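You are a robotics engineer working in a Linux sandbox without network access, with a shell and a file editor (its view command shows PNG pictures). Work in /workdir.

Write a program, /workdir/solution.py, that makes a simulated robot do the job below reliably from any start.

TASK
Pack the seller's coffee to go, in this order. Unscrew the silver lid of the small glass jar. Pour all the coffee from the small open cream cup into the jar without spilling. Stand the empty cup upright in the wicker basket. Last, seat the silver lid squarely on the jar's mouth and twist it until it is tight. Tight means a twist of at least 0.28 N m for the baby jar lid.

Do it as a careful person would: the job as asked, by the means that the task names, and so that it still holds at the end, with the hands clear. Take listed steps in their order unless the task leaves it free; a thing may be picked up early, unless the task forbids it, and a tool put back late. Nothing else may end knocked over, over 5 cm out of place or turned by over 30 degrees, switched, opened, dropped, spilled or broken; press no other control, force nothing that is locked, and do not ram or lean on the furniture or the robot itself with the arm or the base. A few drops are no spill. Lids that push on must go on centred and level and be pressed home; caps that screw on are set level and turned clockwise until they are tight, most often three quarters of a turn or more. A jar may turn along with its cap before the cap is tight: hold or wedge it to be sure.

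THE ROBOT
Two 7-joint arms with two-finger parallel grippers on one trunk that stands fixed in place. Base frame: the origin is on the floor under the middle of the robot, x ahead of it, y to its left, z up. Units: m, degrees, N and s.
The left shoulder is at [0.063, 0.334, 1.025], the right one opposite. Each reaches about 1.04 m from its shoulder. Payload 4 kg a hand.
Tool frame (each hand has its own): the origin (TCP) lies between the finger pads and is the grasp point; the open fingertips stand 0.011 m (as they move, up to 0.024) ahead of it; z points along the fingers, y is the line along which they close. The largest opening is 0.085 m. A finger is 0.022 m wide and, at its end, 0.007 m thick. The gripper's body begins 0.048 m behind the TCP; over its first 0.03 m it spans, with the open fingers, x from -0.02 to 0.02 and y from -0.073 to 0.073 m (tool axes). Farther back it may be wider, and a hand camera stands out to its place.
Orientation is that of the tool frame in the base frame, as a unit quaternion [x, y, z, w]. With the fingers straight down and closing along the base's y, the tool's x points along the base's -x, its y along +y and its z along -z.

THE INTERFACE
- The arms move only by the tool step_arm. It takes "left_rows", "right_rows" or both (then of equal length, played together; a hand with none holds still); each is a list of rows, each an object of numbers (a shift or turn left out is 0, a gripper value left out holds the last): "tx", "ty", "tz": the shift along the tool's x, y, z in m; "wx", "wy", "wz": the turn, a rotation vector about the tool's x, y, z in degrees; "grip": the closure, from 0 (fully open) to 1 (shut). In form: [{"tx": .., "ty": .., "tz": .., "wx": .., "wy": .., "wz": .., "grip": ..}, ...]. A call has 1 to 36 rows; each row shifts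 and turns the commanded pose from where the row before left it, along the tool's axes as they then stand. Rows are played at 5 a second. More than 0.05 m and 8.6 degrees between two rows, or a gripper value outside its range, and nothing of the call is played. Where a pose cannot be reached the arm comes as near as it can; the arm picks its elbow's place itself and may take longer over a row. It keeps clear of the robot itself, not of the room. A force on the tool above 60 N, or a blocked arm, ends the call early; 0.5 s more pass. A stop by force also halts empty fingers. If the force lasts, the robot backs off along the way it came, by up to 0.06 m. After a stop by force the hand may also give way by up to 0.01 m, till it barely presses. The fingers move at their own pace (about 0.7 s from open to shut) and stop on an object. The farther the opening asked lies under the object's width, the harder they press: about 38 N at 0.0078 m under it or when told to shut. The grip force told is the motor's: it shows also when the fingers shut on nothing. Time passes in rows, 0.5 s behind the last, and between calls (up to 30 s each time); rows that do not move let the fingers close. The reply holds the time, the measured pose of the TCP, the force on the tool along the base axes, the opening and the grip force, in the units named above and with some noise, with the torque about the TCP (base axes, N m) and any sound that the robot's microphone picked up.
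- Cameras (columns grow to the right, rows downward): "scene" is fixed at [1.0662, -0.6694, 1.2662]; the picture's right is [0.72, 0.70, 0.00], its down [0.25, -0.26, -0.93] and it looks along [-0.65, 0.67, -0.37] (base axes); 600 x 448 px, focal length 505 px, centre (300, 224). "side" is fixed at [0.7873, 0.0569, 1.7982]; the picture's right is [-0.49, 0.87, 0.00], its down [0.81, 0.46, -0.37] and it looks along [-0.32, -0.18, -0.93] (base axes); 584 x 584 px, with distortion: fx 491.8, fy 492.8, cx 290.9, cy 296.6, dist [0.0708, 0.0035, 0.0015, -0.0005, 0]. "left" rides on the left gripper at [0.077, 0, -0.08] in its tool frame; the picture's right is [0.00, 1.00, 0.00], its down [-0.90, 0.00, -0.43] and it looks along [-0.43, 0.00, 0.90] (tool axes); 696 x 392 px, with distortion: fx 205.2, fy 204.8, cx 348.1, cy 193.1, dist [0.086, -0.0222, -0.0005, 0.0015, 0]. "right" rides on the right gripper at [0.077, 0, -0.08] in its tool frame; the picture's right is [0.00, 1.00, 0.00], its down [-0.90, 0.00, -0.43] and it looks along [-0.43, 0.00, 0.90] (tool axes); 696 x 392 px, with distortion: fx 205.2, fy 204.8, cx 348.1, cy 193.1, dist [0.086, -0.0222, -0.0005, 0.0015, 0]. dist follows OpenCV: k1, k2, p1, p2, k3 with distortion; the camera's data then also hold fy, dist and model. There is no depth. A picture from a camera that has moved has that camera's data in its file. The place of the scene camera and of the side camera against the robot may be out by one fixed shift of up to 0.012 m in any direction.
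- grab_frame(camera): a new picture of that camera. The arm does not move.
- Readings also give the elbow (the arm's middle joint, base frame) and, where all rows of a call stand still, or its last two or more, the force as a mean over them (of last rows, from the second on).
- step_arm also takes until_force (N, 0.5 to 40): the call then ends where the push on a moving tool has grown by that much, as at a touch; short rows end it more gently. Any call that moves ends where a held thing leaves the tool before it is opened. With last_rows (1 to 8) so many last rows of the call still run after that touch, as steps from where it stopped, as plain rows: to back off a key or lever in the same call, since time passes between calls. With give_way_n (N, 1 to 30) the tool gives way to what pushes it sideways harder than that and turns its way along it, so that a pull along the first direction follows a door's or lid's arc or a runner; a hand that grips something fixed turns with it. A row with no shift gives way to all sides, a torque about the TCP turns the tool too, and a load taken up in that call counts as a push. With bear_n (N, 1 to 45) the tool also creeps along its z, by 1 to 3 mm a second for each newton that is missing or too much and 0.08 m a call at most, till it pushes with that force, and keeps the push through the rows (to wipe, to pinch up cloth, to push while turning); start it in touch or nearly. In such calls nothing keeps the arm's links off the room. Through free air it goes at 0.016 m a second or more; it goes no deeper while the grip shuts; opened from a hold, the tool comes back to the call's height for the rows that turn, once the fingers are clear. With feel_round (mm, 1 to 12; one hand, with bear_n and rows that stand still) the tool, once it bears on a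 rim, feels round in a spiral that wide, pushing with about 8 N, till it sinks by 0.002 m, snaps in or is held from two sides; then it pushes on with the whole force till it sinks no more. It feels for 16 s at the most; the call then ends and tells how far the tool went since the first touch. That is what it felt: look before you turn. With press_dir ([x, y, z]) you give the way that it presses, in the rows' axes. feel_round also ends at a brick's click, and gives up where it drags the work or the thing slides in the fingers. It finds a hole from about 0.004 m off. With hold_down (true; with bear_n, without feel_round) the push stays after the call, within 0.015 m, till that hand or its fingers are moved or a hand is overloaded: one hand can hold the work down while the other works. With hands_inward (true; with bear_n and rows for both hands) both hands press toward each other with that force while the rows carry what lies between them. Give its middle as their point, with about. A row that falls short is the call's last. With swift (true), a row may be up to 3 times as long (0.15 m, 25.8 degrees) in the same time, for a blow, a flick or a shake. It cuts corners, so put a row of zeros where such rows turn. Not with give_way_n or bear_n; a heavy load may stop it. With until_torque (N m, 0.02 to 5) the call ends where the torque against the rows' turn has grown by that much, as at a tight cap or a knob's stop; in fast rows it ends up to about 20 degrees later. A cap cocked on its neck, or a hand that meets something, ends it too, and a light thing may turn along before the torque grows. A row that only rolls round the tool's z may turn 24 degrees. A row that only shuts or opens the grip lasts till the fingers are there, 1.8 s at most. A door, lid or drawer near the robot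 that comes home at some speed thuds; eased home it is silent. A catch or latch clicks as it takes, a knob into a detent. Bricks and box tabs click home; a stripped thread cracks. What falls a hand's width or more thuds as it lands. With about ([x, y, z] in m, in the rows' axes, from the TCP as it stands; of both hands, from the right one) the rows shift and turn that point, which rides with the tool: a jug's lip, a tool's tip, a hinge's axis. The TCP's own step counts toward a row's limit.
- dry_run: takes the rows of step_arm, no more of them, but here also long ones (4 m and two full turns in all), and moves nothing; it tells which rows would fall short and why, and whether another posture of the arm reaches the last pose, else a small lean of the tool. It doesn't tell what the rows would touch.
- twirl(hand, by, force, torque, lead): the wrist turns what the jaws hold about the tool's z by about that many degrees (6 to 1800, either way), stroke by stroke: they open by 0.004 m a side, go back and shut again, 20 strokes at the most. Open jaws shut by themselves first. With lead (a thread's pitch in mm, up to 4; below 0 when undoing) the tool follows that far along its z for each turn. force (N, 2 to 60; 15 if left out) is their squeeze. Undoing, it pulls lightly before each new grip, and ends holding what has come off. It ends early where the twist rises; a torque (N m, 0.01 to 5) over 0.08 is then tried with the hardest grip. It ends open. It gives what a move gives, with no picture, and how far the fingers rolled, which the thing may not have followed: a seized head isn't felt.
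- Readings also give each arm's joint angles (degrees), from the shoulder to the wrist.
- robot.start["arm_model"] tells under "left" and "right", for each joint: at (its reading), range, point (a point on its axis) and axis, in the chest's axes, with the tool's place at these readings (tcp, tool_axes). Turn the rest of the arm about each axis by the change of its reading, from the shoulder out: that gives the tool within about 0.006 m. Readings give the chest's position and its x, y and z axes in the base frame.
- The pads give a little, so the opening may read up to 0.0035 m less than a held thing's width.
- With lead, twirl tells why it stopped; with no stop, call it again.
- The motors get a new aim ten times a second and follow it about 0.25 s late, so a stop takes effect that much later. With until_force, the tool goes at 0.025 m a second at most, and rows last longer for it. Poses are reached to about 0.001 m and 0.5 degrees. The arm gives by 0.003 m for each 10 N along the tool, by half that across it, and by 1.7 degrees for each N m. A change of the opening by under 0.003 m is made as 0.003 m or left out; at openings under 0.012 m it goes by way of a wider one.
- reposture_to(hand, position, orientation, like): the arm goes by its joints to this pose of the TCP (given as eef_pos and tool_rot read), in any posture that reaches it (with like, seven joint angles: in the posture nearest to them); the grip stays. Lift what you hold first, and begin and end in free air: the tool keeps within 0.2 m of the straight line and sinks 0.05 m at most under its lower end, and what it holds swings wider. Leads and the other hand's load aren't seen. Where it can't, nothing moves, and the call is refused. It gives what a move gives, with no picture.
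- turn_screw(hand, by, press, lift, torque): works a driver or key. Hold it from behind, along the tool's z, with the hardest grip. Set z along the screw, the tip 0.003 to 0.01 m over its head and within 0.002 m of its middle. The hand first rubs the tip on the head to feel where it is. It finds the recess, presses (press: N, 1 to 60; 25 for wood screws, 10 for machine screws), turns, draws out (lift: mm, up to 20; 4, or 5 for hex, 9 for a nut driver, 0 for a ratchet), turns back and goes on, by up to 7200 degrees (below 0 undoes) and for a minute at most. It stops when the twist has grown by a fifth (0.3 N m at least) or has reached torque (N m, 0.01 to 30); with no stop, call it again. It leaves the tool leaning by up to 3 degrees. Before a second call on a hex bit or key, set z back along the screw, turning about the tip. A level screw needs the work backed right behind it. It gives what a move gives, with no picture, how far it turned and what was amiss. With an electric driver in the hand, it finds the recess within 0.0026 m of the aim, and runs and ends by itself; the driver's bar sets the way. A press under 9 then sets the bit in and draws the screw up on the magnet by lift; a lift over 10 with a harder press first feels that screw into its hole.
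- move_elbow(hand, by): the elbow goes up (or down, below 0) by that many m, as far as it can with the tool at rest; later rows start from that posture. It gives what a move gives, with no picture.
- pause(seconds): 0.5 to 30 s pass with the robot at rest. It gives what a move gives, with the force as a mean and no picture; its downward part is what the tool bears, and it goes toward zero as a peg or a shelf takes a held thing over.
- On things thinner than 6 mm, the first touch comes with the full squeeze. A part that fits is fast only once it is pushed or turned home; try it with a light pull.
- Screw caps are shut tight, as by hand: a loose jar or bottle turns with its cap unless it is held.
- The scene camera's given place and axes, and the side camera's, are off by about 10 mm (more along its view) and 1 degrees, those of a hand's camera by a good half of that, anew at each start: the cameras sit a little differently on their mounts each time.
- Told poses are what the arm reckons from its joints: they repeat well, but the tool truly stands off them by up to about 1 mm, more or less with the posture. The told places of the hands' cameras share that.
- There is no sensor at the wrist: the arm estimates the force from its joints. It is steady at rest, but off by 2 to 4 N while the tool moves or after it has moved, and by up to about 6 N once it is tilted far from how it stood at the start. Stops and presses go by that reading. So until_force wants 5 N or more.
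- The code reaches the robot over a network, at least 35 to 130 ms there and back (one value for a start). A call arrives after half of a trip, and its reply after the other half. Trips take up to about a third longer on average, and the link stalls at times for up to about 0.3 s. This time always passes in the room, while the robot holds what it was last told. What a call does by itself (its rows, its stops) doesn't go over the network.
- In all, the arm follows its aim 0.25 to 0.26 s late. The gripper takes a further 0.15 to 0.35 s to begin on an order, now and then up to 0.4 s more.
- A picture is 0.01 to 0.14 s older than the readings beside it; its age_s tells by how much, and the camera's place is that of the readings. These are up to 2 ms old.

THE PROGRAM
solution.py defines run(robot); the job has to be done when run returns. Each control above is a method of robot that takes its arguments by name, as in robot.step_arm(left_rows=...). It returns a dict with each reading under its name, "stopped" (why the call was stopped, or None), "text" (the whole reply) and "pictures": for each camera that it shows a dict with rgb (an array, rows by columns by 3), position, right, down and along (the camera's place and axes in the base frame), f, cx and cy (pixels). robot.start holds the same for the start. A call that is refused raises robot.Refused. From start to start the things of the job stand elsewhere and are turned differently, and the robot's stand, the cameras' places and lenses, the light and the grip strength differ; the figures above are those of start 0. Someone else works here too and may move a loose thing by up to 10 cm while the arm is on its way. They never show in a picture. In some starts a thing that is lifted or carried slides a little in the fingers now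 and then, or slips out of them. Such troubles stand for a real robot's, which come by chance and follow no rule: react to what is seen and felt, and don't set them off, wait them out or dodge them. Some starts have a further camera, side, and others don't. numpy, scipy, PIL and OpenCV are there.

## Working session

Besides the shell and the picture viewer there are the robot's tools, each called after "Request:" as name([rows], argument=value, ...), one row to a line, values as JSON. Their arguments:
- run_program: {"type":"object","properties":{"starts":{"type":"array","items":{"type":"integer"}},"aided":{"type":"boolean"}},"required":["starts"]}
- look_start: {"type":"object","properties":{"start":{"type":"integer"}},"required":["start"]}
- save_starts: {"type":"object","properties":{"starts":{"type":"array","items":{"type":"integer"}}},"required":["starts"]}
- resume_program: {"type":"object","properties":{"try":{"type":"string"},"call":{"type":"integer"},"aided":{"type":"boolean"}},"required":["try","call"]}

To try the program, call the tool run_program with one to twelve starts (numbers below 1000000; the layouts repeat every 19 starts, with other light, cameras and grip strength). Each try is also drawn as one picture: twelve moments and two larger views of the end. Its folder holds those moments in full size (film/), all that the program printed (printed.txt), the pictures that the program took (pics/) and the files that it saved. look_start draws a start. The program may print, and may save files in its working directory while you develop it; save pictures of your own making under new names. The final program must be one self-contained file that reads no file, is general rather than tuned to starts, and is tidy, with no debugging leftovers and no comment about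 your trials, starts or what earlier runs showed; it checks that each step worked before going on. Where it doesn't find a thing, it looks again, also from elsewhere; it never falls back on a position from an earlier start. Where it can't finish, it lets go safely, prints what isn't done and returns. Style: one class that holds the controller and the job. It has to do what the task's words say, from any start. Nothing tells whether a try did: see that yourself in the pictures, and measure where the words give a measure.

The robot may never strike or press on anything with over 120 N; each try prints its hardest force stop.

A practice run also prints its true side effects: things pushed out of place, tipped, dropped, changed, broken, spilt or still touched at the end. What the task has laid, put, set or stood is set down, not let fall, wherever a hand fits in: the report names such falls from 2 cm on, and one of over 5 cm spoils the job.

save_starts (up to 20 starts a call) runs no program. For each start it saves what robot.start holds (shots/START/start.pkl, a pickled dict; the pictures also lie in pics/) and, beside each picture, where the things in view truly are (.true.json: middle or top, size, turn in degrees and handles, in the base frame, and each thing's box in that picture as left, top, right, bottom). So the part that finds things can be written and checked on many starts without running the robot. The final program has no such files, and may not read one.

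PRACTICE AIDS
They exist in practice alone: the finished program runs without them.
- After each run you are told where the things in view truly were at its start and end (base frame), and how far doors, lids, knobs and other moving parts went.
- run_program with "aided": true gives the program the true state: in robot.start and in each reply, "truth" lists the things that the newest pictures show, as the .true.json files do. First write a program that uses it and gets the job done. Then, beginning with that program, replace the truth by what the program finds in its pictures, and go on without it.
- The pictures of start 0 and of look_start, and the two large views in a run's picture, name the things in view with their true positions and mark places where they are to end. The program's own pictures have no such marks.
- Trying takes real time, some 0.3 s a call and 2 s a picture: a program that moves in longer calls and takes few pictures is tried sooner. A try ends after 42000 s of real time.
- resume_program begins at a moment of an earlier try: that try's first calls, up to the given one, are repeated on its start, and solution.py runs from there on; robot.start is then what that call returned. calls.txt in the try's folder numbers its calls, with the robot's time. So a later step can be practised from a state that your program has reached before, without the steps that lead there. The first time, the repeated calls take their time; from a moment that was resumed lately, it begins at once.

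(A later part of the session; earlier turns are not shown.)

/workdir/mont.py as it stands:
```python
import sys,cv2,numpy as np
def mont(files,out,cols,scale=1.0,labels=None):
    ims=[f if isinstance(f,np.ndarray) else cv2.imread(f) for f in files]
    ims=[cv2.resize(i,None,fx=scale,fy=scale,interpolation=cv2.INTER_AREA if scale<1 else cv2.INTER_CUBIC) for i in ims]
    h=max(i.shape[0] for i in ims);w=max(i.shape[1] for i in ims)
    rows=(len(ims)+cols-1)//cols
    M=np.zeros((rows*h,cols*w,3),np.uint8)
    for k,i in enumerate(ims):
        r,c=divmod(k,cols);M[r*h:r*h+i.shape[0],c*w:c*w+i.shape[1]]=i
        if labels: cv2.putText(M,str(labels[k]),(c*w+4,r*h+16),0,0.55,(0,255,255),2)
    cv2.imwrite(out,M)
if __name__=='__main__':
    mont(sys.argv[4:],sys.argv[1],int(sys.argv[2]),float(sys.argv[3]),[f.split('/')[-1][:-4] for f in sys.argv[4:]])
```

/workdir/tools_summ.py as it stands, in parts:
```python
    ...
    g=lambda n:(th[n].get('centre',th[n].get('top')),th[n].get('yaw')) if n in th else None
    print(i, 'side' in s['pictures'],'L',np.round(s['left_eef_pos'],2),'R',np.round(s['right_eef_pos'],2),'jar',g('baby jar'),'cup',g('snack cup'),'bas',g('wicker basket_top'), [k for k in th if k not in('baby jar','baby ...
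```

View /workdir/v/a.png

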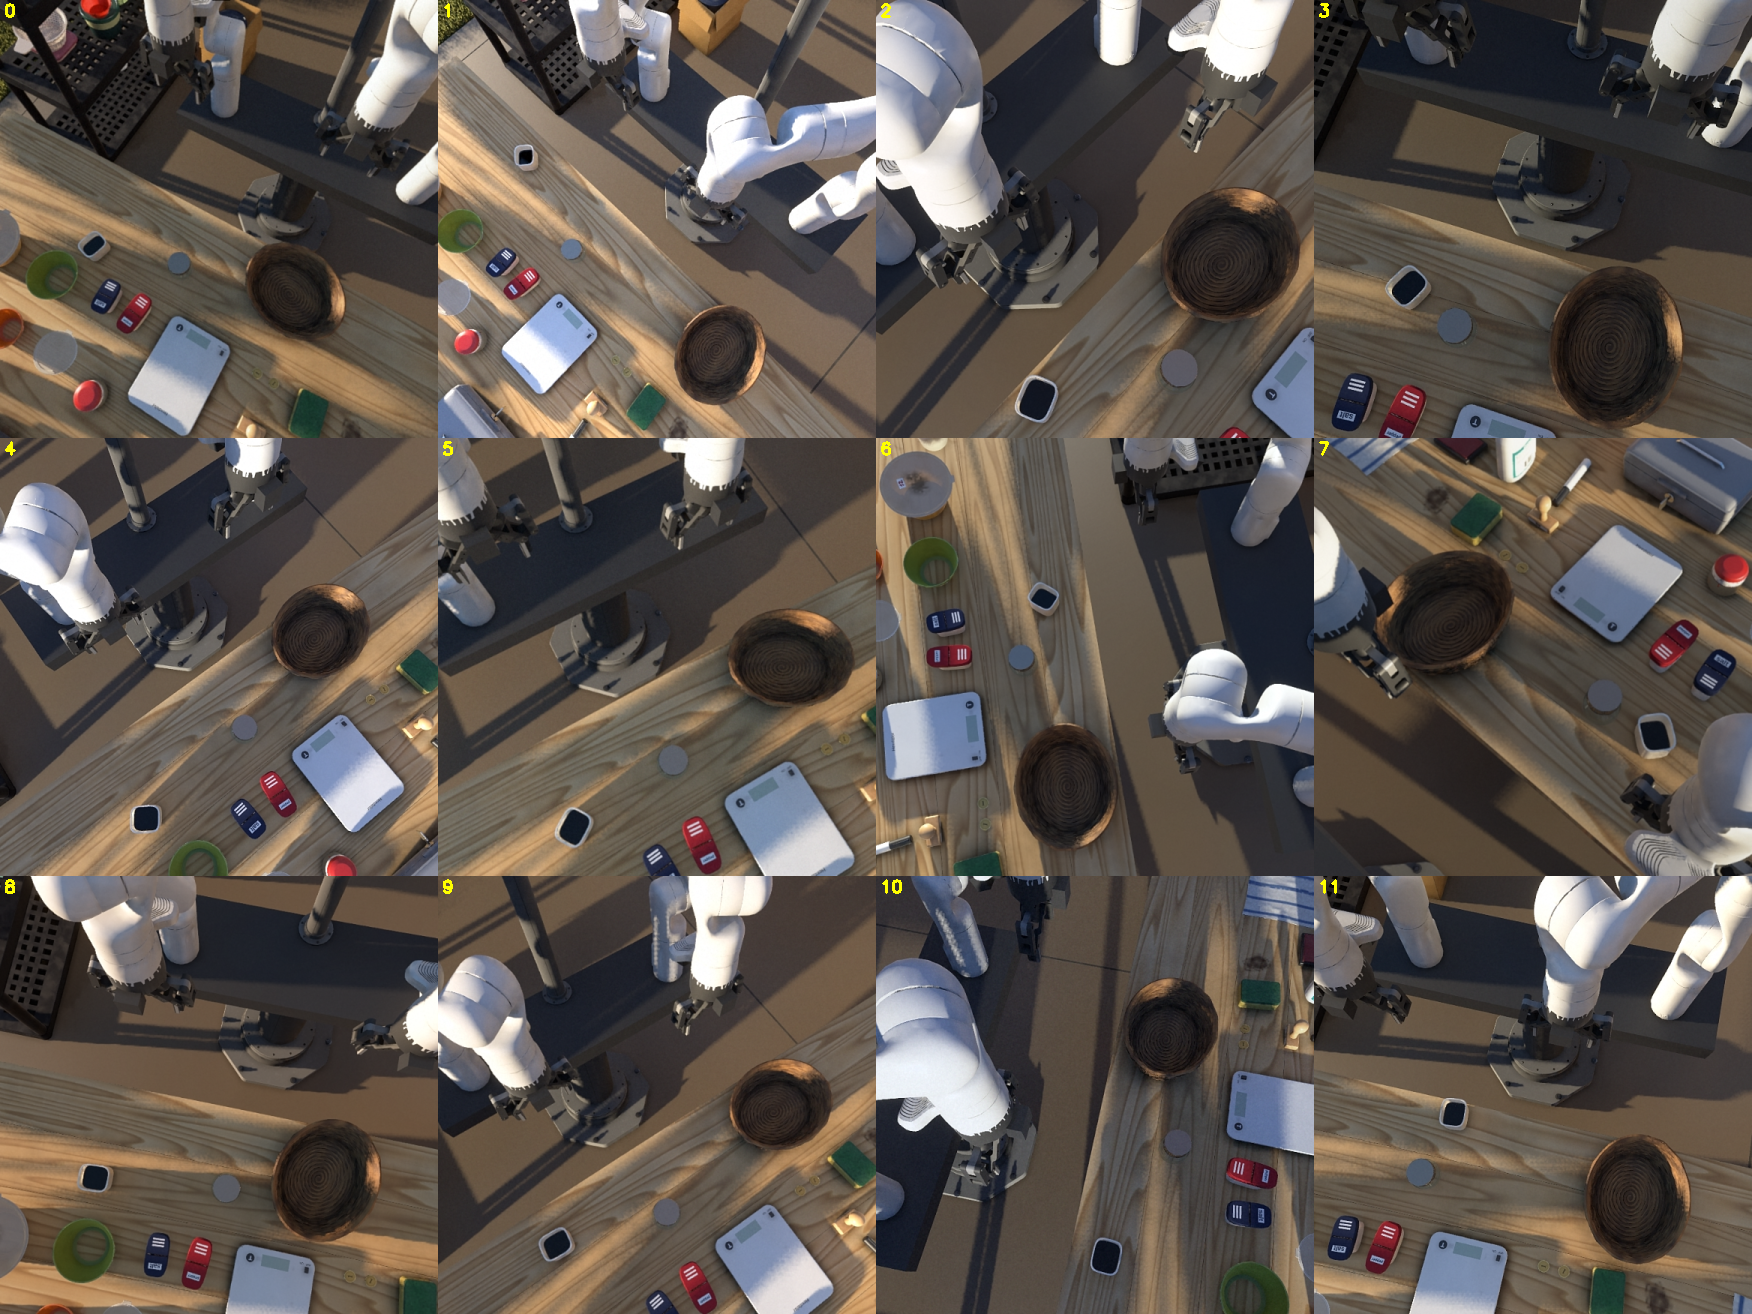

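View /workdir/v/b.png

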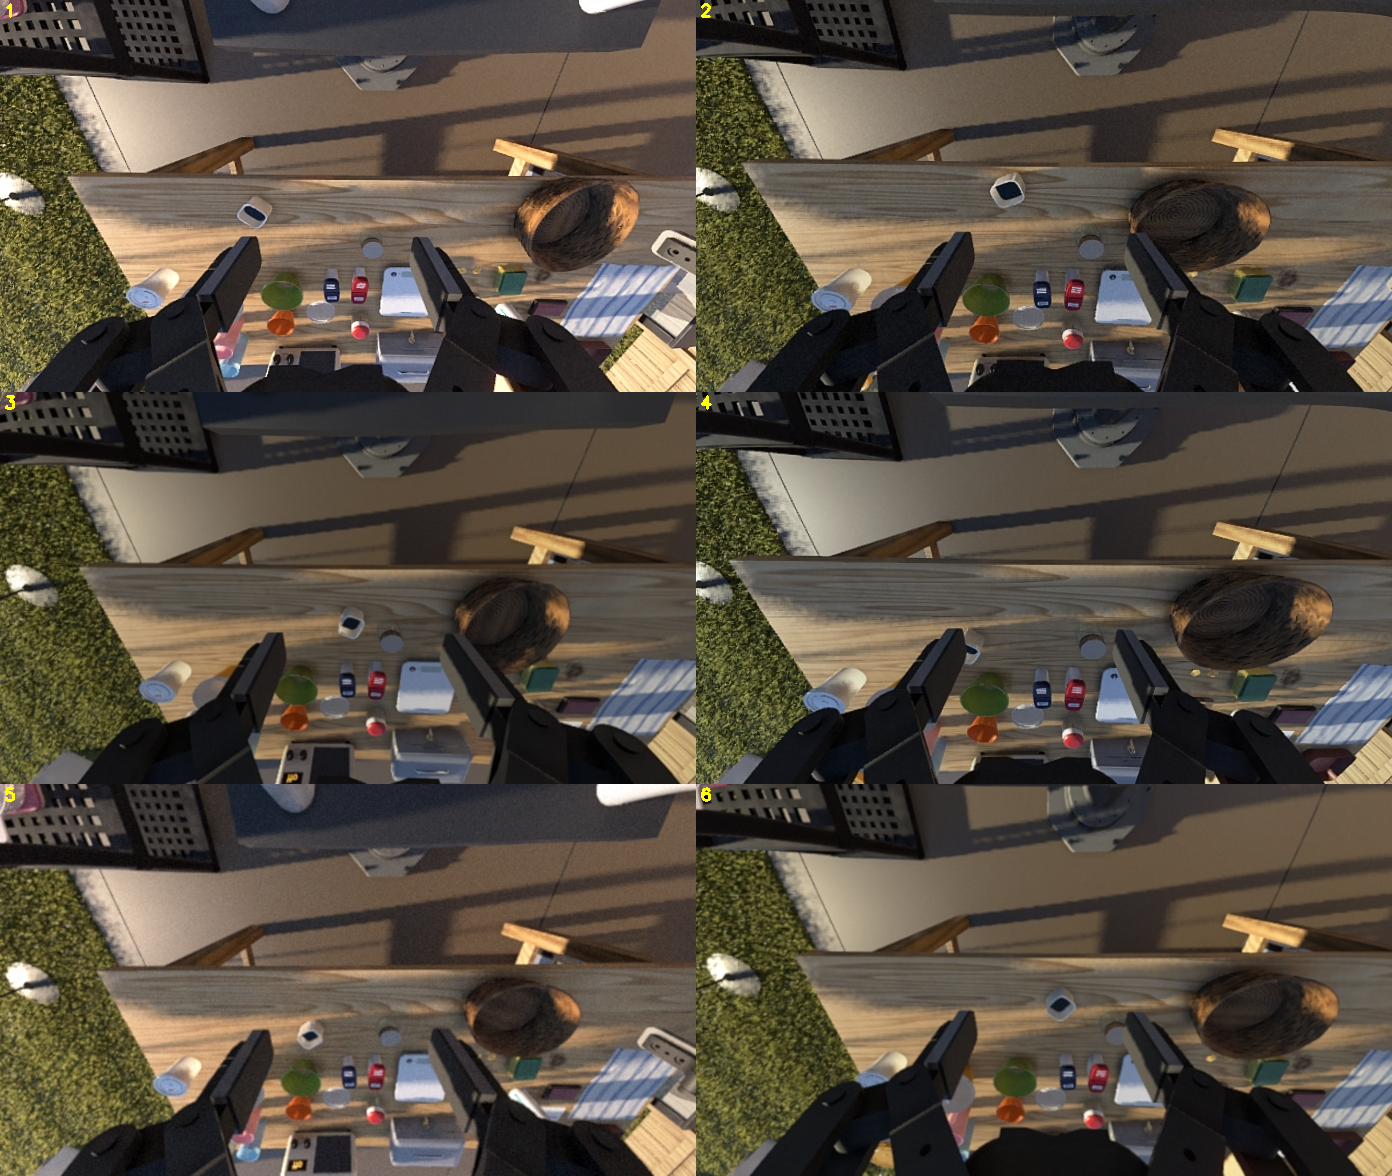

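```bash
cd /workdir; mkdir -p dev; cat > dev/base.py <<'E'
import numpy as np, cv2, json, pickle, time
from scipy.spatial.transform import Rotation as Rot

def ori(az, pitch):
    a, p = np.radians(az), np.radians(pitch)
    z = np.array([np.cos(p)*np.cos(a), np.cos(p)*np.sin(a), -np.sin(p)])
    x = np.array([np.sin(p)*np.cos(a), np.sin(p)*np.sin(a), np.cos(p)])
    return np.column_stack([x, np.cross(z, x), z])

class Kin:
    def __init__(s, start, hand):
        m = start['arm_model'][hand]
        C = np.array(start['chest axes']).T; c = np.array(start['chest position'])
        s.at = np.array(m['at']); s.rng = np.array(m['range'])
        s.pt = np.array(m['point']) @ C.T + c; s.ax = np.array(m['axis']) @ C.T
        s.ax /= np.linalg.norm(s.ax, axis=1)[:, None]
        s.tcp = C @ np.array(m['tcp']) + c
        s.R0 = Rot.from_matrix(C @ np.array(m['tool_axes']).T).as_matrix()
    def fk(s, q):
        R = np.eye(3); t = np.zeros(3); P = []; A = []
        Rs = Rot.from_rotvec(s.ax * np.radians(q - s.at)[:, None]).as_matrix()
        for i in range(7):
            P.append(R @ s.pt[i] + t); A.append(R @ s.ax[i])
            t = t + R @ (s.pt[i] - Rs[i] @ s.pt[i]); R = R @ Rs[i]
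        return R @ s.tcp + t, R @ s.R0, np.array(P), np.array(A)
    def ik(s, p, R, q, n=60):
        q = np.array(q, float)
        for _ in range(n):
            pc, Rc, P, A = s.fk(q)
            e = np.r_[p - pc, 0.3 * Rot.from_matrix(R @ Rc.T).as_rotvec()]
            if np.linalg.norm(e) < 3e-4: break
            J = np.vstack([np.cross(A, pc - P).T, 0.3 * A.T])
            d = np.degrees(J.T @ np.linalg.solve(J @ J.T + 1e-4 * np.eye(6), e))
            d *= min(1, 15 / np.abs(d).max())
            q = np.clip(q + d, s.rng[:, 0] + 2, s.rng[:, 1] - 2)
        return q, np.linalg.norm(e)

class Dev:
    def __init__(s, robot):
        s.r = robot; s.s = robot.start; s.truth = {}; s.note(robot.start); s.shots = []
    def note(s, rep):
        if 'left_eef_pos' in rep: s.s = rep
        for t in (rep.get('truth') or []):
            if isinstance(t, dict): s.truth[t['name'] + ('_top' if 'top' in t else '')] = t
        return rep
    def pose(s, h):
        return np.array(s.s[h + '_eef_pos']), Rot.from_quat(s.s[h + '_tool_rot']).as_matrix()
    def q(s, h): return np.array(s.s[h + '_joint angles'])
    def rows(s, p0, R0, way, step=0.04, turn=8):
        out = []
        for p1, R1 in way:
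            w = Rot.from_matrix(R0.T @ R1).as_rotvec()
            n = max(1, int(np.ceil(max(np.linalg.norm(p1 - p0) / step, np.degrees(np.linalg.norm(w)) / turn))))
            dR = Rot.from_rotvec(w / n).as_matrix(); R = R0
            for k in range(n):
                t = R.T @ (p1 - p0) / n
                out.append(dict(zip(('tx', 'ty', 'tz', 'wx', 'wy', 'wz'), map(float, np.r_[t, np.degrees(w / n)]))))
                R = R @ dR
            p0, R0 = p1, R1
        return out
    def play(s, h, rows, **kw):
        for i in range(0, len(rows), 36):
            rep = s.note(s.r.step_arm(**{h + '_rows': rows[i:i + 36]}, **kw))
            if rep['stopped']:
                print('STOP', h, rep['stopped']); break
        return rep
    def go(s, h, p, R=None, step=0.04, turn=8, **kw):
        p0, R0 = s.pose(h); R = R0 if R is None else R; p = np.array(p, float)
        rep = s.play(h, s.rows(p0, R0, [(p, R)], step, turn), **kw)
        s.say(h, p, R); return rep
    def say(s, h, p=None, R=None):
        p1, R1 = s.pose(h)
        e = '' if p is None else 'err %s mm %.1f deg' % (np.round((p1 - p) * 1e3, 1), np.degrees(Rot.from_matrix(R1.T @ R).magnitude()))
        print('t=%.1f' % s.s['t'], h, p1, e, 'q', s.q(h), 'F', s.s[h + '_contact_force'], 'T', s.s[h + '_ft_torque'], 'w', s.s[h + '_grip_width'], s.s[h + '_finger_force'])
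    def grip(s, h, g):
        rep = s.play(h, [{'grip': g}]); s.say(h); return rep
    def post(s, h, p, R, like=None):
        kw = {} if like is None else {'like': [float(v) for v in like]}
        rep = s.note(s.r.reposture_to(hand=h, position=[float(v) for v in p], orientation=[float(v) for v in Rot.from_matrix(R).as_quat()], **kw))
        s.say(h, np.array(p), R); return rep
    def extra(s, rep):
        print('   |', ' / '.join(l for l in rep['text'].split('\n') if not l.startswith(('left_', 'right_', 'chest', 't:'))))
    def shot(s, cam, tag):
        rep = s.note(s.r.grab_frame(camera=cam)); pic = rep['pictures'][cam]
        s.shots.append(dict(tag=tag, cam=cam, pic=dict(pic), truth=dict(s.truth), state={k: v for k, v in s.s.items() if k not in ('pictures', 'text', 'truth')}))
        cv2.imwrite('my_%s_%s.png' % (tag, cam), pic['rgb'][..., ::-1]); return pic
    def save(s): pickle.dump(s.shots, open('shots.pkl', 'wb'))
E
cat > dev/e1.py <<'E'
def run(robot):
    d = Dev(robot)
    print(robot.start.get('truth'))
    jar = np.array(d.truth['baby jar']['centre'])
    KL, KR = Kin(robot.start, 'left'), Kin(robot.start, 'right')
    t0 = time.time()
    p = np.array([jar[0], jar[1], 1.05]); R = ori(0, 90)
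    q, e = KR.ik(p, R, [-20, 40, 0, 50, 0, 90, 0]); print(q, e)
    rep = d.post('right', p, R, q); print(rep['text'], list(rep.keys()))
    d.shot('right', 'a')
    rep = d.go('right', [jar[0], jar[1], 0.95]); print(rep['text'], list(rep.keys()), list(rep['pictures']))
    d.shot('right', 'b')
    R = ori(0, 14); p = np.array([jar[0] - 0.15, jar[1], 0.95])
    q, e = KL.ik(p, R, [60, 40, 0, 100, 0, -30, 0]); print(q, e)
    d.post('left', p, R, q)
    d.shot('left', 'c'); d.shot('scene', 'c'); d.shot('right', 'c')
    d.go('left', [jar[0] - 0.08, jar[1], 0.84])
    d.shot('left', 'd')
    d.go('left', [jar[0] - 0.004, jar[1], 0.826], step=0.01)
    d.grip('left', 1)
    d.shot('left', 'e'); d.shot('scene', 'e'); d.shot('right', 'e'); d.shot('side', 'e')
    p0, R0 = d.pose('right')
    rep = robot.dry_run(right_rows=d.rows(p0, R0, [(np.array([jar[0], jar[1], 0.87]), R0)], 0.01)); print(rep['text'])
    rep = d.go('right', [jar[0], jar[1], 0.872], step=0.01); d.extra(rep)
    d.grip('right', 0.22)
    d.shot('left', 'f'); d.shot('scene', 'f'); d.shot('right', 'f'); d.shot('side', 'f')
    for sg in (1, -1):
        rep = robot.dry_run(right_rows=[{'wz': 5 * sg}] * 36); print(rep['text'])
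    print(d.truth, time.time() - t0)
    d.save()
E
cat dev/base.py dev/e1.py > solution.py
```

```text
(no output)
```

Request:
run_program(starts=[0], aided=true)

```text
start 0: the program ran to its end; ended at 32 s after 25 calls; force stops 0; side effects: jar is still touched; picture: runs/002_start0/film.png
truly, at the start (base frame, m): baby jar middle [0.63, -0.15, 0.831], turned 180.0 degrees; snack cup middle [0.696, -0.38, 0.826], turned 164.0 degrees; wicker basket top [0.549, 0.137, 0.807], turned -104.0 degrees; wicker basket middle [0.549, 0.137, 0.841], turned -104.0 degrees; baby jar lid middle [0.63, -0.15, 0.858], turned 180.0 degrees
truly, at the end (base frame, m): baby jar middle [0.632, -0.15, 0.831], turned -180.0 degrees; snack cup middle [0.696, -0.38, 0.826], turned 164.0 degrees; wicker basket top [0.549, 0.137, 0.807], turned -104.0 degrees; baby jar lid middle [0.632, -0.15, 0.858], turned -180.0 degrees; pepper-labeled shaker flap middle [0.766, -0.178, 0.865], turned to -0.0 degrees (shut 0.0, open 120.0); kitchen scale tare button middle [0.764, -0.07, 0.819], slid to -0.0 (shut 0.0, open 0.002); pepper-labeled shaker middle [0.79, -0.18, 0.83], turned 175.0 degrees; pepper-labeled shaker top middle [0.79, -0.18, 0.858], turned 175.0 degrees; salt-labeled shaker flap middle [0.77, -0.267, 0.865], turned to -0.0 degrees (shut 0.0, open 120.0); salt-labeled shaker middle [0.79, -0.265, 0.83], turned -176.0 degrees; salt-labeled shaker top middle [0.79, -0.265, 0.858], turned -176.0 degrees; scale power switch middle [0.764, 0.052, 0.822], slid to 0.0 (shut 0.0, open 0.008); kitchen scale middle [0.85, -0.015, 0.809], turned -90.0 degrees; wicker basket middle [0.549, 0.137, 0.841], turned -104.0 degrees; serving bowl middle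 [0.81, -0.415, 0.83], turned 180.0 degrees; coin middle [0.76, 0.15, 0.801], turned 180.0 degrees
truly, parts that move: pepper-labeled shaker flap turns from 0 (shut) to 120 (open) degrees: -0 at the start, -0 to -0 on the way, -0 at the end; salt-labeled shaker flap turns from 0 (shut) to 120 (open) degrees: -0 at the start, -0 to -0 on the way, -0 at the end; kitchen scale tare button slides from 0 (shut) to 2 (open) mm: -0 at the start, -0 to -0 on the way, -0 at the end; scale power switch slides from 0 (shut) to 8 (open) mm: 0 at the start, 0 to 0 on the way, 0 at the end
137, 0.807], 'size': [0.15, 0.125], 'yaw': -104.0}, 'wicker basket': {'name': 'wicker basket', 'centre': [0.549, 0.137, 0.841], 'size': [0.262, 0.213, 0.082], 'yaw': -104.0, 'tilt': 0, 'foot_top_z': [0.8, 0.882]}, 'baby jar lid': {'name': 'baby jar lid', 'centre': [0.632, -0.15, 0.858], 'size': [0.058, 0.058, 0.015], 'yaw': -180.0, 'tilt': 0, 'foot_top_z': [0.85, 0.866]}, 'pepper-labeled shaker flap': {'name': 'pepper-labeled shaker flap', 'centre': [0.766, -0.178, 0.865], 'handles': [[0.742, -0.176, 0.865]], 'moves': 'turns', 'axis': [0.09, 1.0, 0.0], 'pivot': [0.789, -0.18, 0.866], 'now': -0.0, 'shut_open': [0.0, 120.0]}, 'pepper-labeled shaker top': {'name': 'pepper-labeled shaker top', 'centre': [0.79, -0.18, 0.858], 'size': [0.1, 0.047, 0.015], 'yaw': 175.0, 'tilt': 0, 'foot_top_z': [0.851, 0.866]}, 'salt-labeled shaker flap': {'name': 'salt-labeled shaker flap', 'centre': [0.77, -0.267, 0.865], 'handles': [[0.749, -0.268, 0.865]], 'moves': 'turns', 'axis': [-0.07, 1.0, 0.0], 'pivot': [0.789, -0.265, 0.866], 'now': -0.0, 'shut_open': [0.0, 120.0]}, 'pepper-labeled shaker': {'name': 'pepper-labeled shaker', 'centre': [0.79, -0.18, 0.83], 'size': [0.082, 0.039, 0.06], 'yaw': 175.0, 'tilt': 0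, 'foot_top_z': [0.8, 0.86]}, 'salt-labeled shaker top': {'name': 'salt-labeled shaker top', 'centre': [0.79, -0.265, 0.858], 'size': [0.085, 0.047, 0.015], 'yaw': -176.0, 'tilt': 0, 'foot_top_z': [0.851, 0.866]}, 'kitchen scale tare button': {'name': 'kitchen scale tare button', 'centre': [0.764, -0.07, 0.819], 'handles': [[0.764, -0.07, 0.821]], 'moves': 'slides', 'axis': [0.0, 0.0, -1.0], 'now': -0.0, 'shut_open': [0.0, 0.002]}, 'salt-labeled shaker': {'name': 'salt-labeled shaker', 'centre': [0.79, -0.265, 0.83], 'size': [0.07, 0.039, 0.06], 'yaw': -176.0, 'tilt': 0, 'foot_top_z': [0.8, 0.86]}, 'scale power switch': {'name': 'scale power switch', 'centre': [0.764, 0.052, 0.822], 'handles': [[0.764, 0.052, 0.822]], 'moves': 'slides', 'axis': [0.0, -1.0, 0.0], 'now': 0.0, 'shut_open': [0.0, 0.008]}, 'kitchen scale': {'name': 'kitchen scale', 'centre': [0.85, -0.015, 0.809], 'size': [0.17, 0.22, 0.018], 'yaw': -90.0, 'tilt': 0, 'foot_top_z': [0.8, 0.818]}, 'serving bowl': {'name': 'serving bowl', 'centre': [0.81, -0.415, 0.83], 'size': [0.124, 0.124, 0.06], 'yaw': 180.0, 'tilt': 0, 'foot_top_z': [0.8, 0.86]}, 'coin': {'name': 'coin', 'centre': [0.76, 0.15, 0.801], 'size': [0.024, 0.024, 0.002], 'yaw': 180.0, 'tilt': 0, 'foot_top_z': [0.8, 0.802]}} 43.63261842727661
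```

```bash
cd /workdir; ls runs/002_start0 runs/002_start0/pics | head -60; cut -c1-260 runs/002_start0/printed.txt | grep -v '^left_\|^right_\|^chest' | head -70; cat runs/002_start0/calls.txt | cut -c1-150 | head -30
```

```text
runs/002_start0:
calls.txt
film
film.png
my_a_right.png
my_b_right.png
my_c_left.png
my_c_right.png
my_c_scene.png
my_d_left.png
my_e_left.png
my_e_right.png
my_e_scene.png
my_e_side.png
my_f_left.png
my_f_right.png
my_f_scene.png
my_f_side.png
pics
printed.txt
shots.pkl
solution.py

runs/002_start0/pics:
000_left.json
000_left.png
000_right.json
000_right.png
000_scene.json
000_scene.png
000_side.json
000_side.png
003_right.json
003_right.png
005_right.json
005_right.png
008_left.json
008_left.png
009_scene.json
009_scene.png
010_right.json
010_right.png
012_left.json
012_left.png
016_left.json
016_left.png
017_scene.json
017_scene.png
018_right.json
018_right.png
019_side.json
019_side.png
023_left.json
023_left.png
024_scene.json
024_scene.png
025_right.json
025_right.png
026_side.json
026_side.png
[{'name': 'baby jar', 'centre': [0.63, -0.15, 0.831], 'size': [0.066, 0.066, 0.062], 'yaw': 180.0, 'tilt': 0, 'foot_top_z': [0.8, 0.862]}, {'name': 'snack cup', 'centre': [0.696, -0.38, 0.826], 'size': [0.062, 0.054, 0.052], 'yaw': 164.0, 'tilt': 0, 'foot_top_
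[ 15.17407504  42.73162928  -6.32113372  42.9354812    4.29223834
  94.48384777 -19.47533767] 0.0002661871484909345
t=10.2 right [ 0.6301 -0.1499  1.0501] err [0.1 0.1 0.1] mm 0.2 deg q [ 15.3  43.   -5.8  42.4   3.9  94.9 -19.2] F [-0.9, 0.2, 1.4] T [-0.22, -0.17, 0.12] w 0.0853 0.0
t: 10.2
t=11.6 right [ 0.6301 -0.15    0.9499] err [ 0.1  0.  -0.1] mm 0.0 deg q [ 14.8  44.2  -5.7  58.5   4.   77.7 -19.8] F [-2.5, -0.4, 1.3] T [0.06, -0.27, 0.08] w 0.0853 0.0
t: 11.6
right joints allow a turn about the tool's z of: [180.0, -220.0]
[ 92.81460726  53.30708328  27.2362783   97.60465712 -97.49204075
 -52.44510119  33.93177556] 1.5227360460942157e-05
t=20.7 left [ 0.4802 -0.1504  0.9498] err [ 0.2 -0.4 -0.2] mm 0.2 deg q [ 91.7  53.   25.4  97.6 -96.3 -53.7  33.5] F [1.8, -1.6, -4.3] T [-0.02, -0.76, 0.05] w 0.0853 0.0
t=22.6 left [ 0.5505 -0.1497  0.8394] err [ 0.5  0.3 -0.6] mm 0.2 deg q [ 84.4  68.4  26.8  90.3 -89.6 -48.3  21.9] F [1.5, -0.7, -4.9] T [-0.14, -0.48, -0.19] w 0.0853 0.2
t=24.9 left [ 0.6244 -0.15    0.8298] err [-1.6  0.   3.8] mm 1.0 deg q [ 76.4  71.   27.7  82.6 -86.7 -43.4  24.8] F [-2.4, -2.0, 1.5] T [-0.13, 0.01, 0.05] w 0.0853 0.0
t=26.9 left [ 0.6259 -0.1497  0.8298]  q [ 76.2  71.   27.6  82.3 -86.9 -43.4  24.9] F [0.1, -3.6, 0.9] T [-0.07, 0.06, 0.14] w 0.0655 37.4
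every row is in reach
t=29.8 right [ 0.6305 -0.15    0.8719] err [ 0.5  0.  -0.1] mm 0.1 deg q [ 14.8  48.   -5.3  65.9   4.3  66.5 -20.1] F [0.0, 1.1, 0.0] T [-0.2, -0.05, 0.07] w 0.0853 0.1
   | right joints allow a turn about the tool's z of: [180.0, -220.0]
t=31.1 right [ 0.6304 -0.15    0.8722]  q [ 14.8  47.9  -5.3  65.9   4.3  66.5 -20.1] F [-0.1, 1.1, -0.2] T [-0.21, -0.06, 0.06] w 0.0665 0.0
every row is in reach
every row is in reach
{'baby jar': {'name': 'baby jar', 'centre': [0.632, -0.15, 0.831], 'size': [0.066, 0.066, 0.062], 'yaw': -180.0, 'tilt': 0, 'foot_top_z': [0.8, 0.862]}, 'snack cup': {'name': 'snack cup', 'centre': [0.696, -0.38, 0.826], 'size': [0.062, 0.054, 0.052], 'yaw': 1
1 10.2 s reposture_to
2 10.3 s grab_frame
3 11.6 s step_arm
4 11.7 s grab_frame
5 20.7 s reposture_to
6 20.8 s grab_frame
7 21.0 s grab_frame
8 21.1 s grab_frame
9 22.6 s step_arm
10 22.7 s grab_frame
11 24.9 s step_arm
12 26.9 s step_arm
13 27.0 s grab_frame
14 27.1 s grab_frame
15 27.3 s grab_frame
16 27.4 s grab_frame
17 27.6 s dry_run
18 29.8 s step_arm
19 31.1 s step_arm
20 31.2 s grab_frame
21 31.4 s grab_frame
22 31.5 s grab_frame
23 31.7 s grab_frame
24 31.9 s dry_run
25 32.0 s dry_run
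```

```bash
cd /workdir; r=runs/002_start0; python3 mont.py v/a.png 2 1 $r/my_a_right.png $r/my_b_right.png $r/my_c_left.png $r/my_d_left.png $r/my_e_left.png $r/my_e_right.png $r/my_f_left.png $r/my_f_right.png; python3 mont.py v/b.png 2 1.4 $r/my_f_scene.png $r/my_f_side.png
```

```text
(no output)
```

View /workdir/v/a.png

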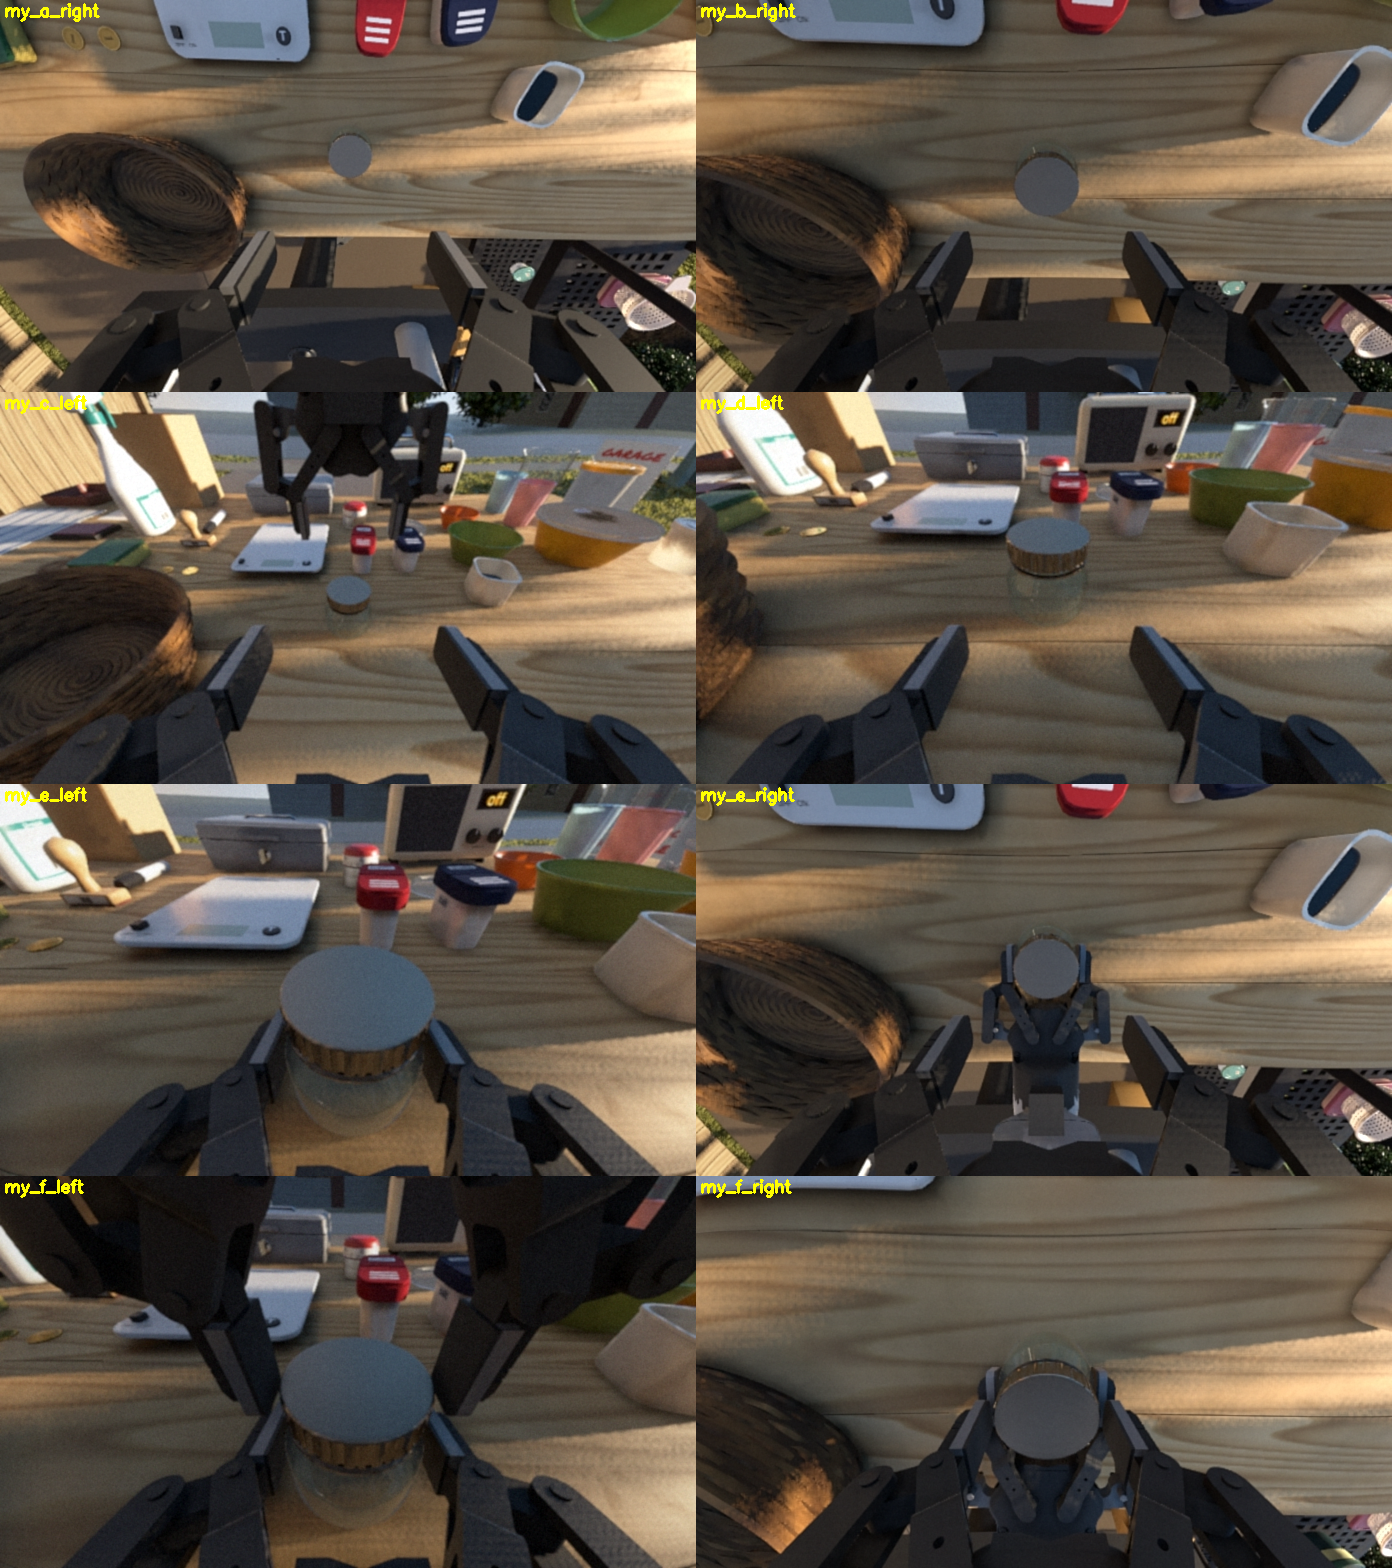

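View /workdir/v/b.png

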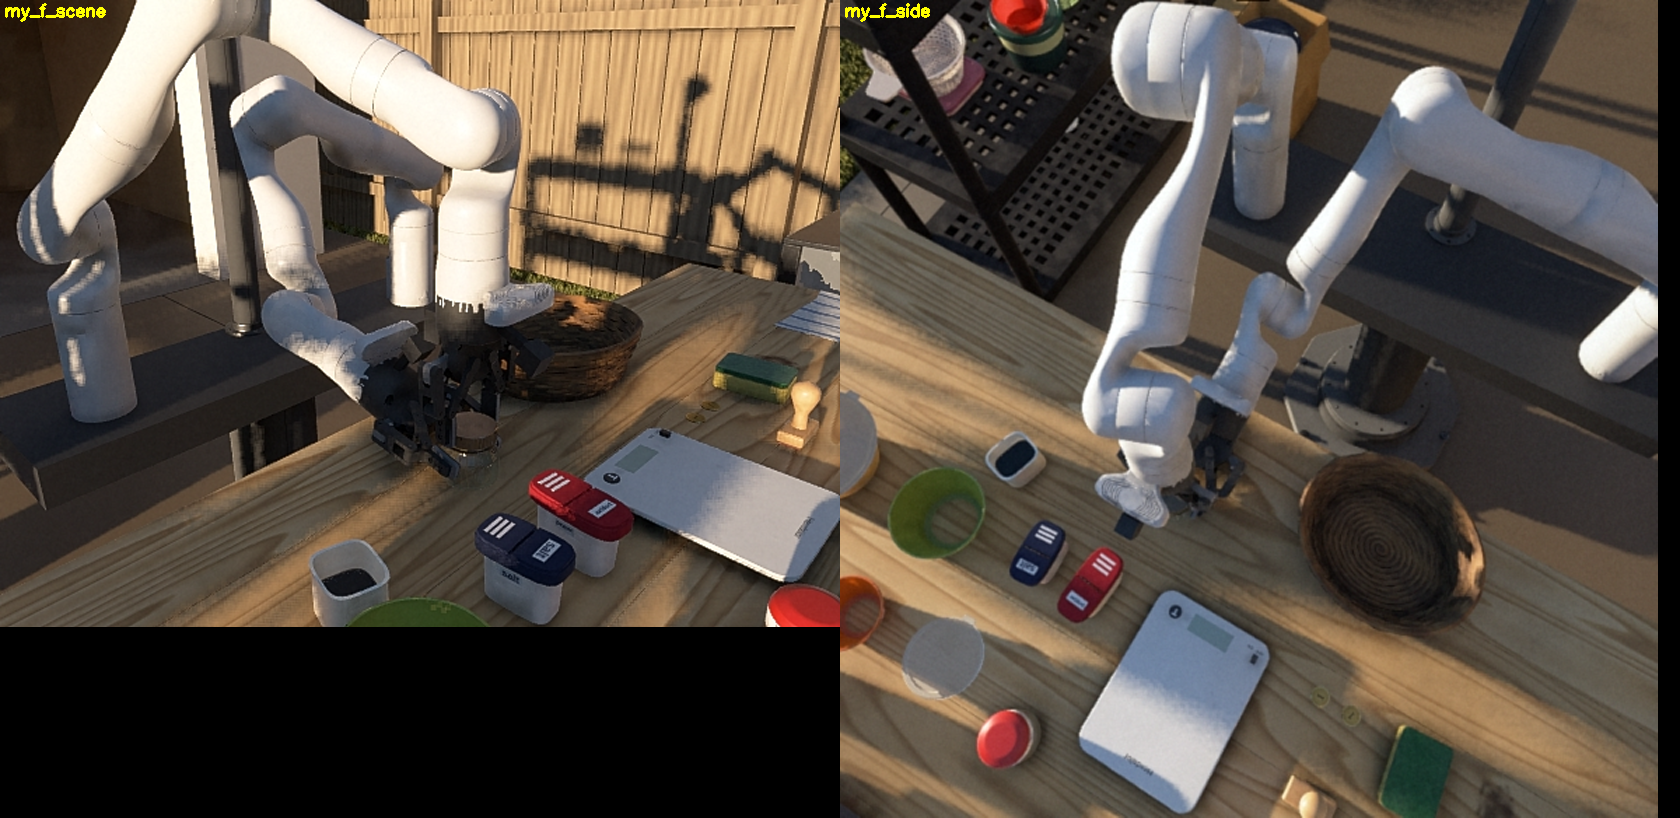

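```bash
cd /workdir; cat > dev/e2.py <<'E'
def run(robot):
    d = Dev(robot)
    jar = np.array(d.truth['baby jar']['centre'])
    KL, KR = Kin(robot.start, 'left'), Kin(robot.start, 'right')
    p = np.array([jar[0], jar[1], 1.0]); R = ori(0, 90)
    q, e = KR.ik(p, R, [-20, 40, 0, 50, 0, 90, 0])
    rep = d.post('right', p, R, q)
    R = ori(0, 21); p = np.array([jar[0] - 0.15, jar[1], 0.95])
    q, e = KL.ik(p, R, [60, 40, 0, 100, 0, -30, 0])
    d.post('left', p, R, q)
    d.go('left', [jar[0] - 0.07, jar[1], 0.83])
    d.go('left', [jar[0] - 0.003, jar[1], 0.826], step=0.01)
    d.grip('left', 1)
    d.shot('right', 'a'); print(d.truth['baby jar'])
    jar = np.array(d.truth['baby jar']['centre'])
    rep = d.go('right', [jar[0], jar[1], 0.873], step=0.02); d.extra(rep)
    d.grip('right', 0.22)
    for sg in (1, -1):
        for k in range(6):
            rep = d.play('right', [{'wz': 4 * sg}] * 5, until_torque=0.3); d.say('right'); print('    L', d.s['left_contact_force'], d.s['left_ft_torque'])
            if rep['stopped']: break
        d.shot('scene', 'b%d' % sg)
        d.go('right', [jar[0], jar[1], 0.873], ori(0, 90))
    rep = d.note(robot.twirl(hand='right', by=-90, force=40, lead=-3)); d.extra(rep); d.say('right')
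    d.shot('left', 'c'); print(d.truth['baby jar'], d.truth['baby jar lid'])
    rep = d.note(robot.twirl(hand='right', by=-720, force=40, lead=-3)); d.extra(rep); d.say('right')
    d.shot('left', 'd'); print(d.truth['baby jar'], d.truth['baby jar lid'])
    p, R = d.pose('right')
    rep = d.go('right', p + [0, 0, 0.04], step=0.005, until_force=8); d.extra(rep)
    d.shot('left', 'e'); d.shot('right', 'e'); d.shot('scene', 'e'); print(d.truth['baby jar'], d.truth['baby jar lid'])
    d.save()
E
cat dev/base.py dev/e2.py > solution.py
```

```text
(no output)
```

Request:
run_program(starts=[0], aided=true)

```text
start 0: the program ran to its end; ended at 89 s after 28 calls; force stops 0; side effects: jar is still touched; picture: runs/003_start0/film.png
truly, at the start (base frame, m): baby jar middle [0.63, -0.15, 0.831], turned 180.0 degrees; snack cup middle [0.696, -0.38, 0.826], turned 164.0 degrees; wicker basket top [0.549, 0.137, 0.807], turned -104.0 degrees; wicker basket middle [0.549, 0.137, 0.841], turned -104.0 degrees; baby jar lid middle [0.63, -0.15, 0.858], turned 180.0 degrees
truly, at the end (base frame, m): baby jar middle [0.629, -0.15, 0.833], turned -179.0 degrees; snack cup middle [0.696, -0.38, 0.826], turned 164.0 degrees; wicker basket top [0.549, 0.137, 0.807], turned -104.0 degrees; baby jar lid middle [0.629, -0.149, 0.861], turned -103.0 degrees; pepper-labeled shaker flap middle [0.766, -0.178, 0.865], turned to -0.0 degrees (shut 0.0, open 120.0); kitchen scale tare button middle [0.764, -0.07, 0.819], slid to -0.0 (shut 0.0, open 0.002); pepper-labeled shaker middle [0.79, -0.18, 0.83], turned 175.0 degrees; pepper-labeled shaker top middle [0.79, -0.18, 0.858], turned 175.0 degrees; salt-labeled shaker flap middle [0.77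, -0.267, 0.865], turned to -0.0 degrees (shut 0.0, open 120.0); salt-labeled shaker middle [0.79, -0.265, 0.83], turned -176.0 degrees; salt-labeled shaker top middle [0.79, -0.265, 0.858], turned -176.0 degrees; scale power switch middle [0.764, 0.052, 0.822], slid to 0.0 (shut 0.0, open 0.008); kitchen scale middle [0.85, -0.015, 0.809], turned -90.0 degrees; wicker basket middle [0.549, 0.137, 0.841], turned -104.0 degrees; coin middle [0.76, 0.15, 0.801], turned 180.0 degrees; serving bowl middle [0.81, -0.415, 0.83], turned 180.0 degrees
truly, parts that move: pepper-labeled shaker flap turns from 0 (shut) to 120 (open) degrees: -0 at the start, -0 to -0 on the way, -0 at the end; salt-labeled shaker flap turns from 0 (shut) to 120 (open) degrees: -0 at the start, -0 to -0 on the way, -0 at the end; kitchen scale tare button slides from 0 (shut) to 2 (open) mm: -0 at the start, -0 to -0 on the way, -0 at the end; scale power switch slides from 0 (shut) to 8 (open) mm: 0 at the start, 0 to 0 on the way, 0 at the end
6.4 -2.1] F [1.0, -0.1, 1.3] T [0.05, 0.23, 0.06] w 0.0665 0.0
    L [1.5, -1.0, -5.1] [-0.09, -0.55, -0.01]
t=40.0 right [ 0.6293 -0.15    0.8721]  q [ 11.1  48.6 -13.7  65.7  11.4  67.3  15.4] F [-2.8, 0.7, -0.5] T [-0.12, -0.39, 0.06] w 0.0665 0.1
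    L [1.4, -1.5, -5.1] [-0.09, -0.54, -0.01]
t=41.7 right [ 0.6303 -0.1495  0.8728]  q [  9.2  49.1 -18.2  65.6  15.3  67.5  32.8] F [-0.8, 0.0, -0.8] T [0.08, -0.07, 0.0] w 0.0665 0.2
    L [1.1, -2.0, -5.0] [0.02, -0.46, -0.01]
STOP right stopped in row 4 (right hand): the torque grew by the amount asked; the commanded pose is now the measured one
t=43.0 right [ 0.6302 -0.1461  0.8728]  q [  9.   49.6 -19.9  65.1  17.1  68.2  40. ] F [-2.4, 0.1, 0.1] T [0.2, -0.39, -0.12] w 0.066 0.0
    L [1.0, -1.7, -4.3] [0.14, -0.58, -0.03]
t=45.6 right [ 0.6303 -0.1505  0.8731] err [ 0.3 -0.5  0.1] mm 0.3 deg q [ 15.4  47.6  -3.7  66.2   2.8  66.2 -19.3] F [-1.1, 1.1, -0.3] T [-0.23, -0.09, 0.05] w 0.0665 0.0
   | fingers rolled: -73.0 / strokes: 3 / stopped: the grip shut on nothing
t=83.8 right [ 0.6178 -0.1043  0.8778]  q [ 11.9  51.6 -27.4  62.5  26.3  72.8  76.1] F [-0.6, 0.2, -0.5] T [-0.13, -0.17, 0.15] w 0.0 25.4
{'name': 'baby jar', 'centre': [0.629, -0.15, 0.833], 'size': [0.066, 0.066, 0.062], 'yaw': -179.0, 'tilt': 2, 'foot_top_z': [0.801, 0.866]} {'name': 'baby jar lid', 'centre': [0.629, -0.149, 0.861], 'size': [0.058, 0.058, 0.015], 'yaw': -103.0, 'tilt': 2, 'foot_top_z': [0.852, 0.87]}
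   | fingers rolled: 0.0 / strokes: 0 / stopped: the jaws are shut, and hold nothing
t=86.1 right [ 0.6178 -0.1043  0.8778]  q [ 11.9  51.6 -27.4  62.5  26.3  72.8  76.1] F [-0.6, 0.3, -0.5] T [-0.14, -0.17, 0.15] w 0.0 25.4
{'name': 'baby jar', 'centre': [0.629, -0.15, 0.833], 'size': [0.066, 0.066, 0.062], 'yaw': -179.0, 'tilt': 2, 'foot_top_z': [0.801, 0.866]} {'name': 'baby jar lid', 'centre': [0.629, -0.149, 0.861], 'size': [0.058, 0.058, 0.015], 'yaw': -103.0, 'tilt': 2, 'foot_top_z': [0.852, 0.87]}
t=88.7 right [ 0.6174 -0.1039  0.9179] err [-0.4  0.4  0.1] mm 0.0 deg q [ 12.2  49.5 -27.9  58.9  25.3  78.1  77.5] F [-0.2, -0.4, -0.1] T [0.03, 0.04, -0.1] w 0.0 25.0
   | right joints allow a turn about the tool's z of: [290.0, -110.0]
{'name': 'baby jar', 'centre': [0.629, -0.15, 0.833], 'size': [0.066, 0.066, 0.062], 'yaw': -179.0, 'tilt': 2, 'foot_top_z': [0.801, 0.866]} {'name': 'baby jar lid', 'centre': [0.629, -0.149, 0.861], 'size': [0.058, 0.058, 0.015], 'yaw': -103.0, 'tilt': 2, 'foot_top_z': [0.852, 0.87]}
```

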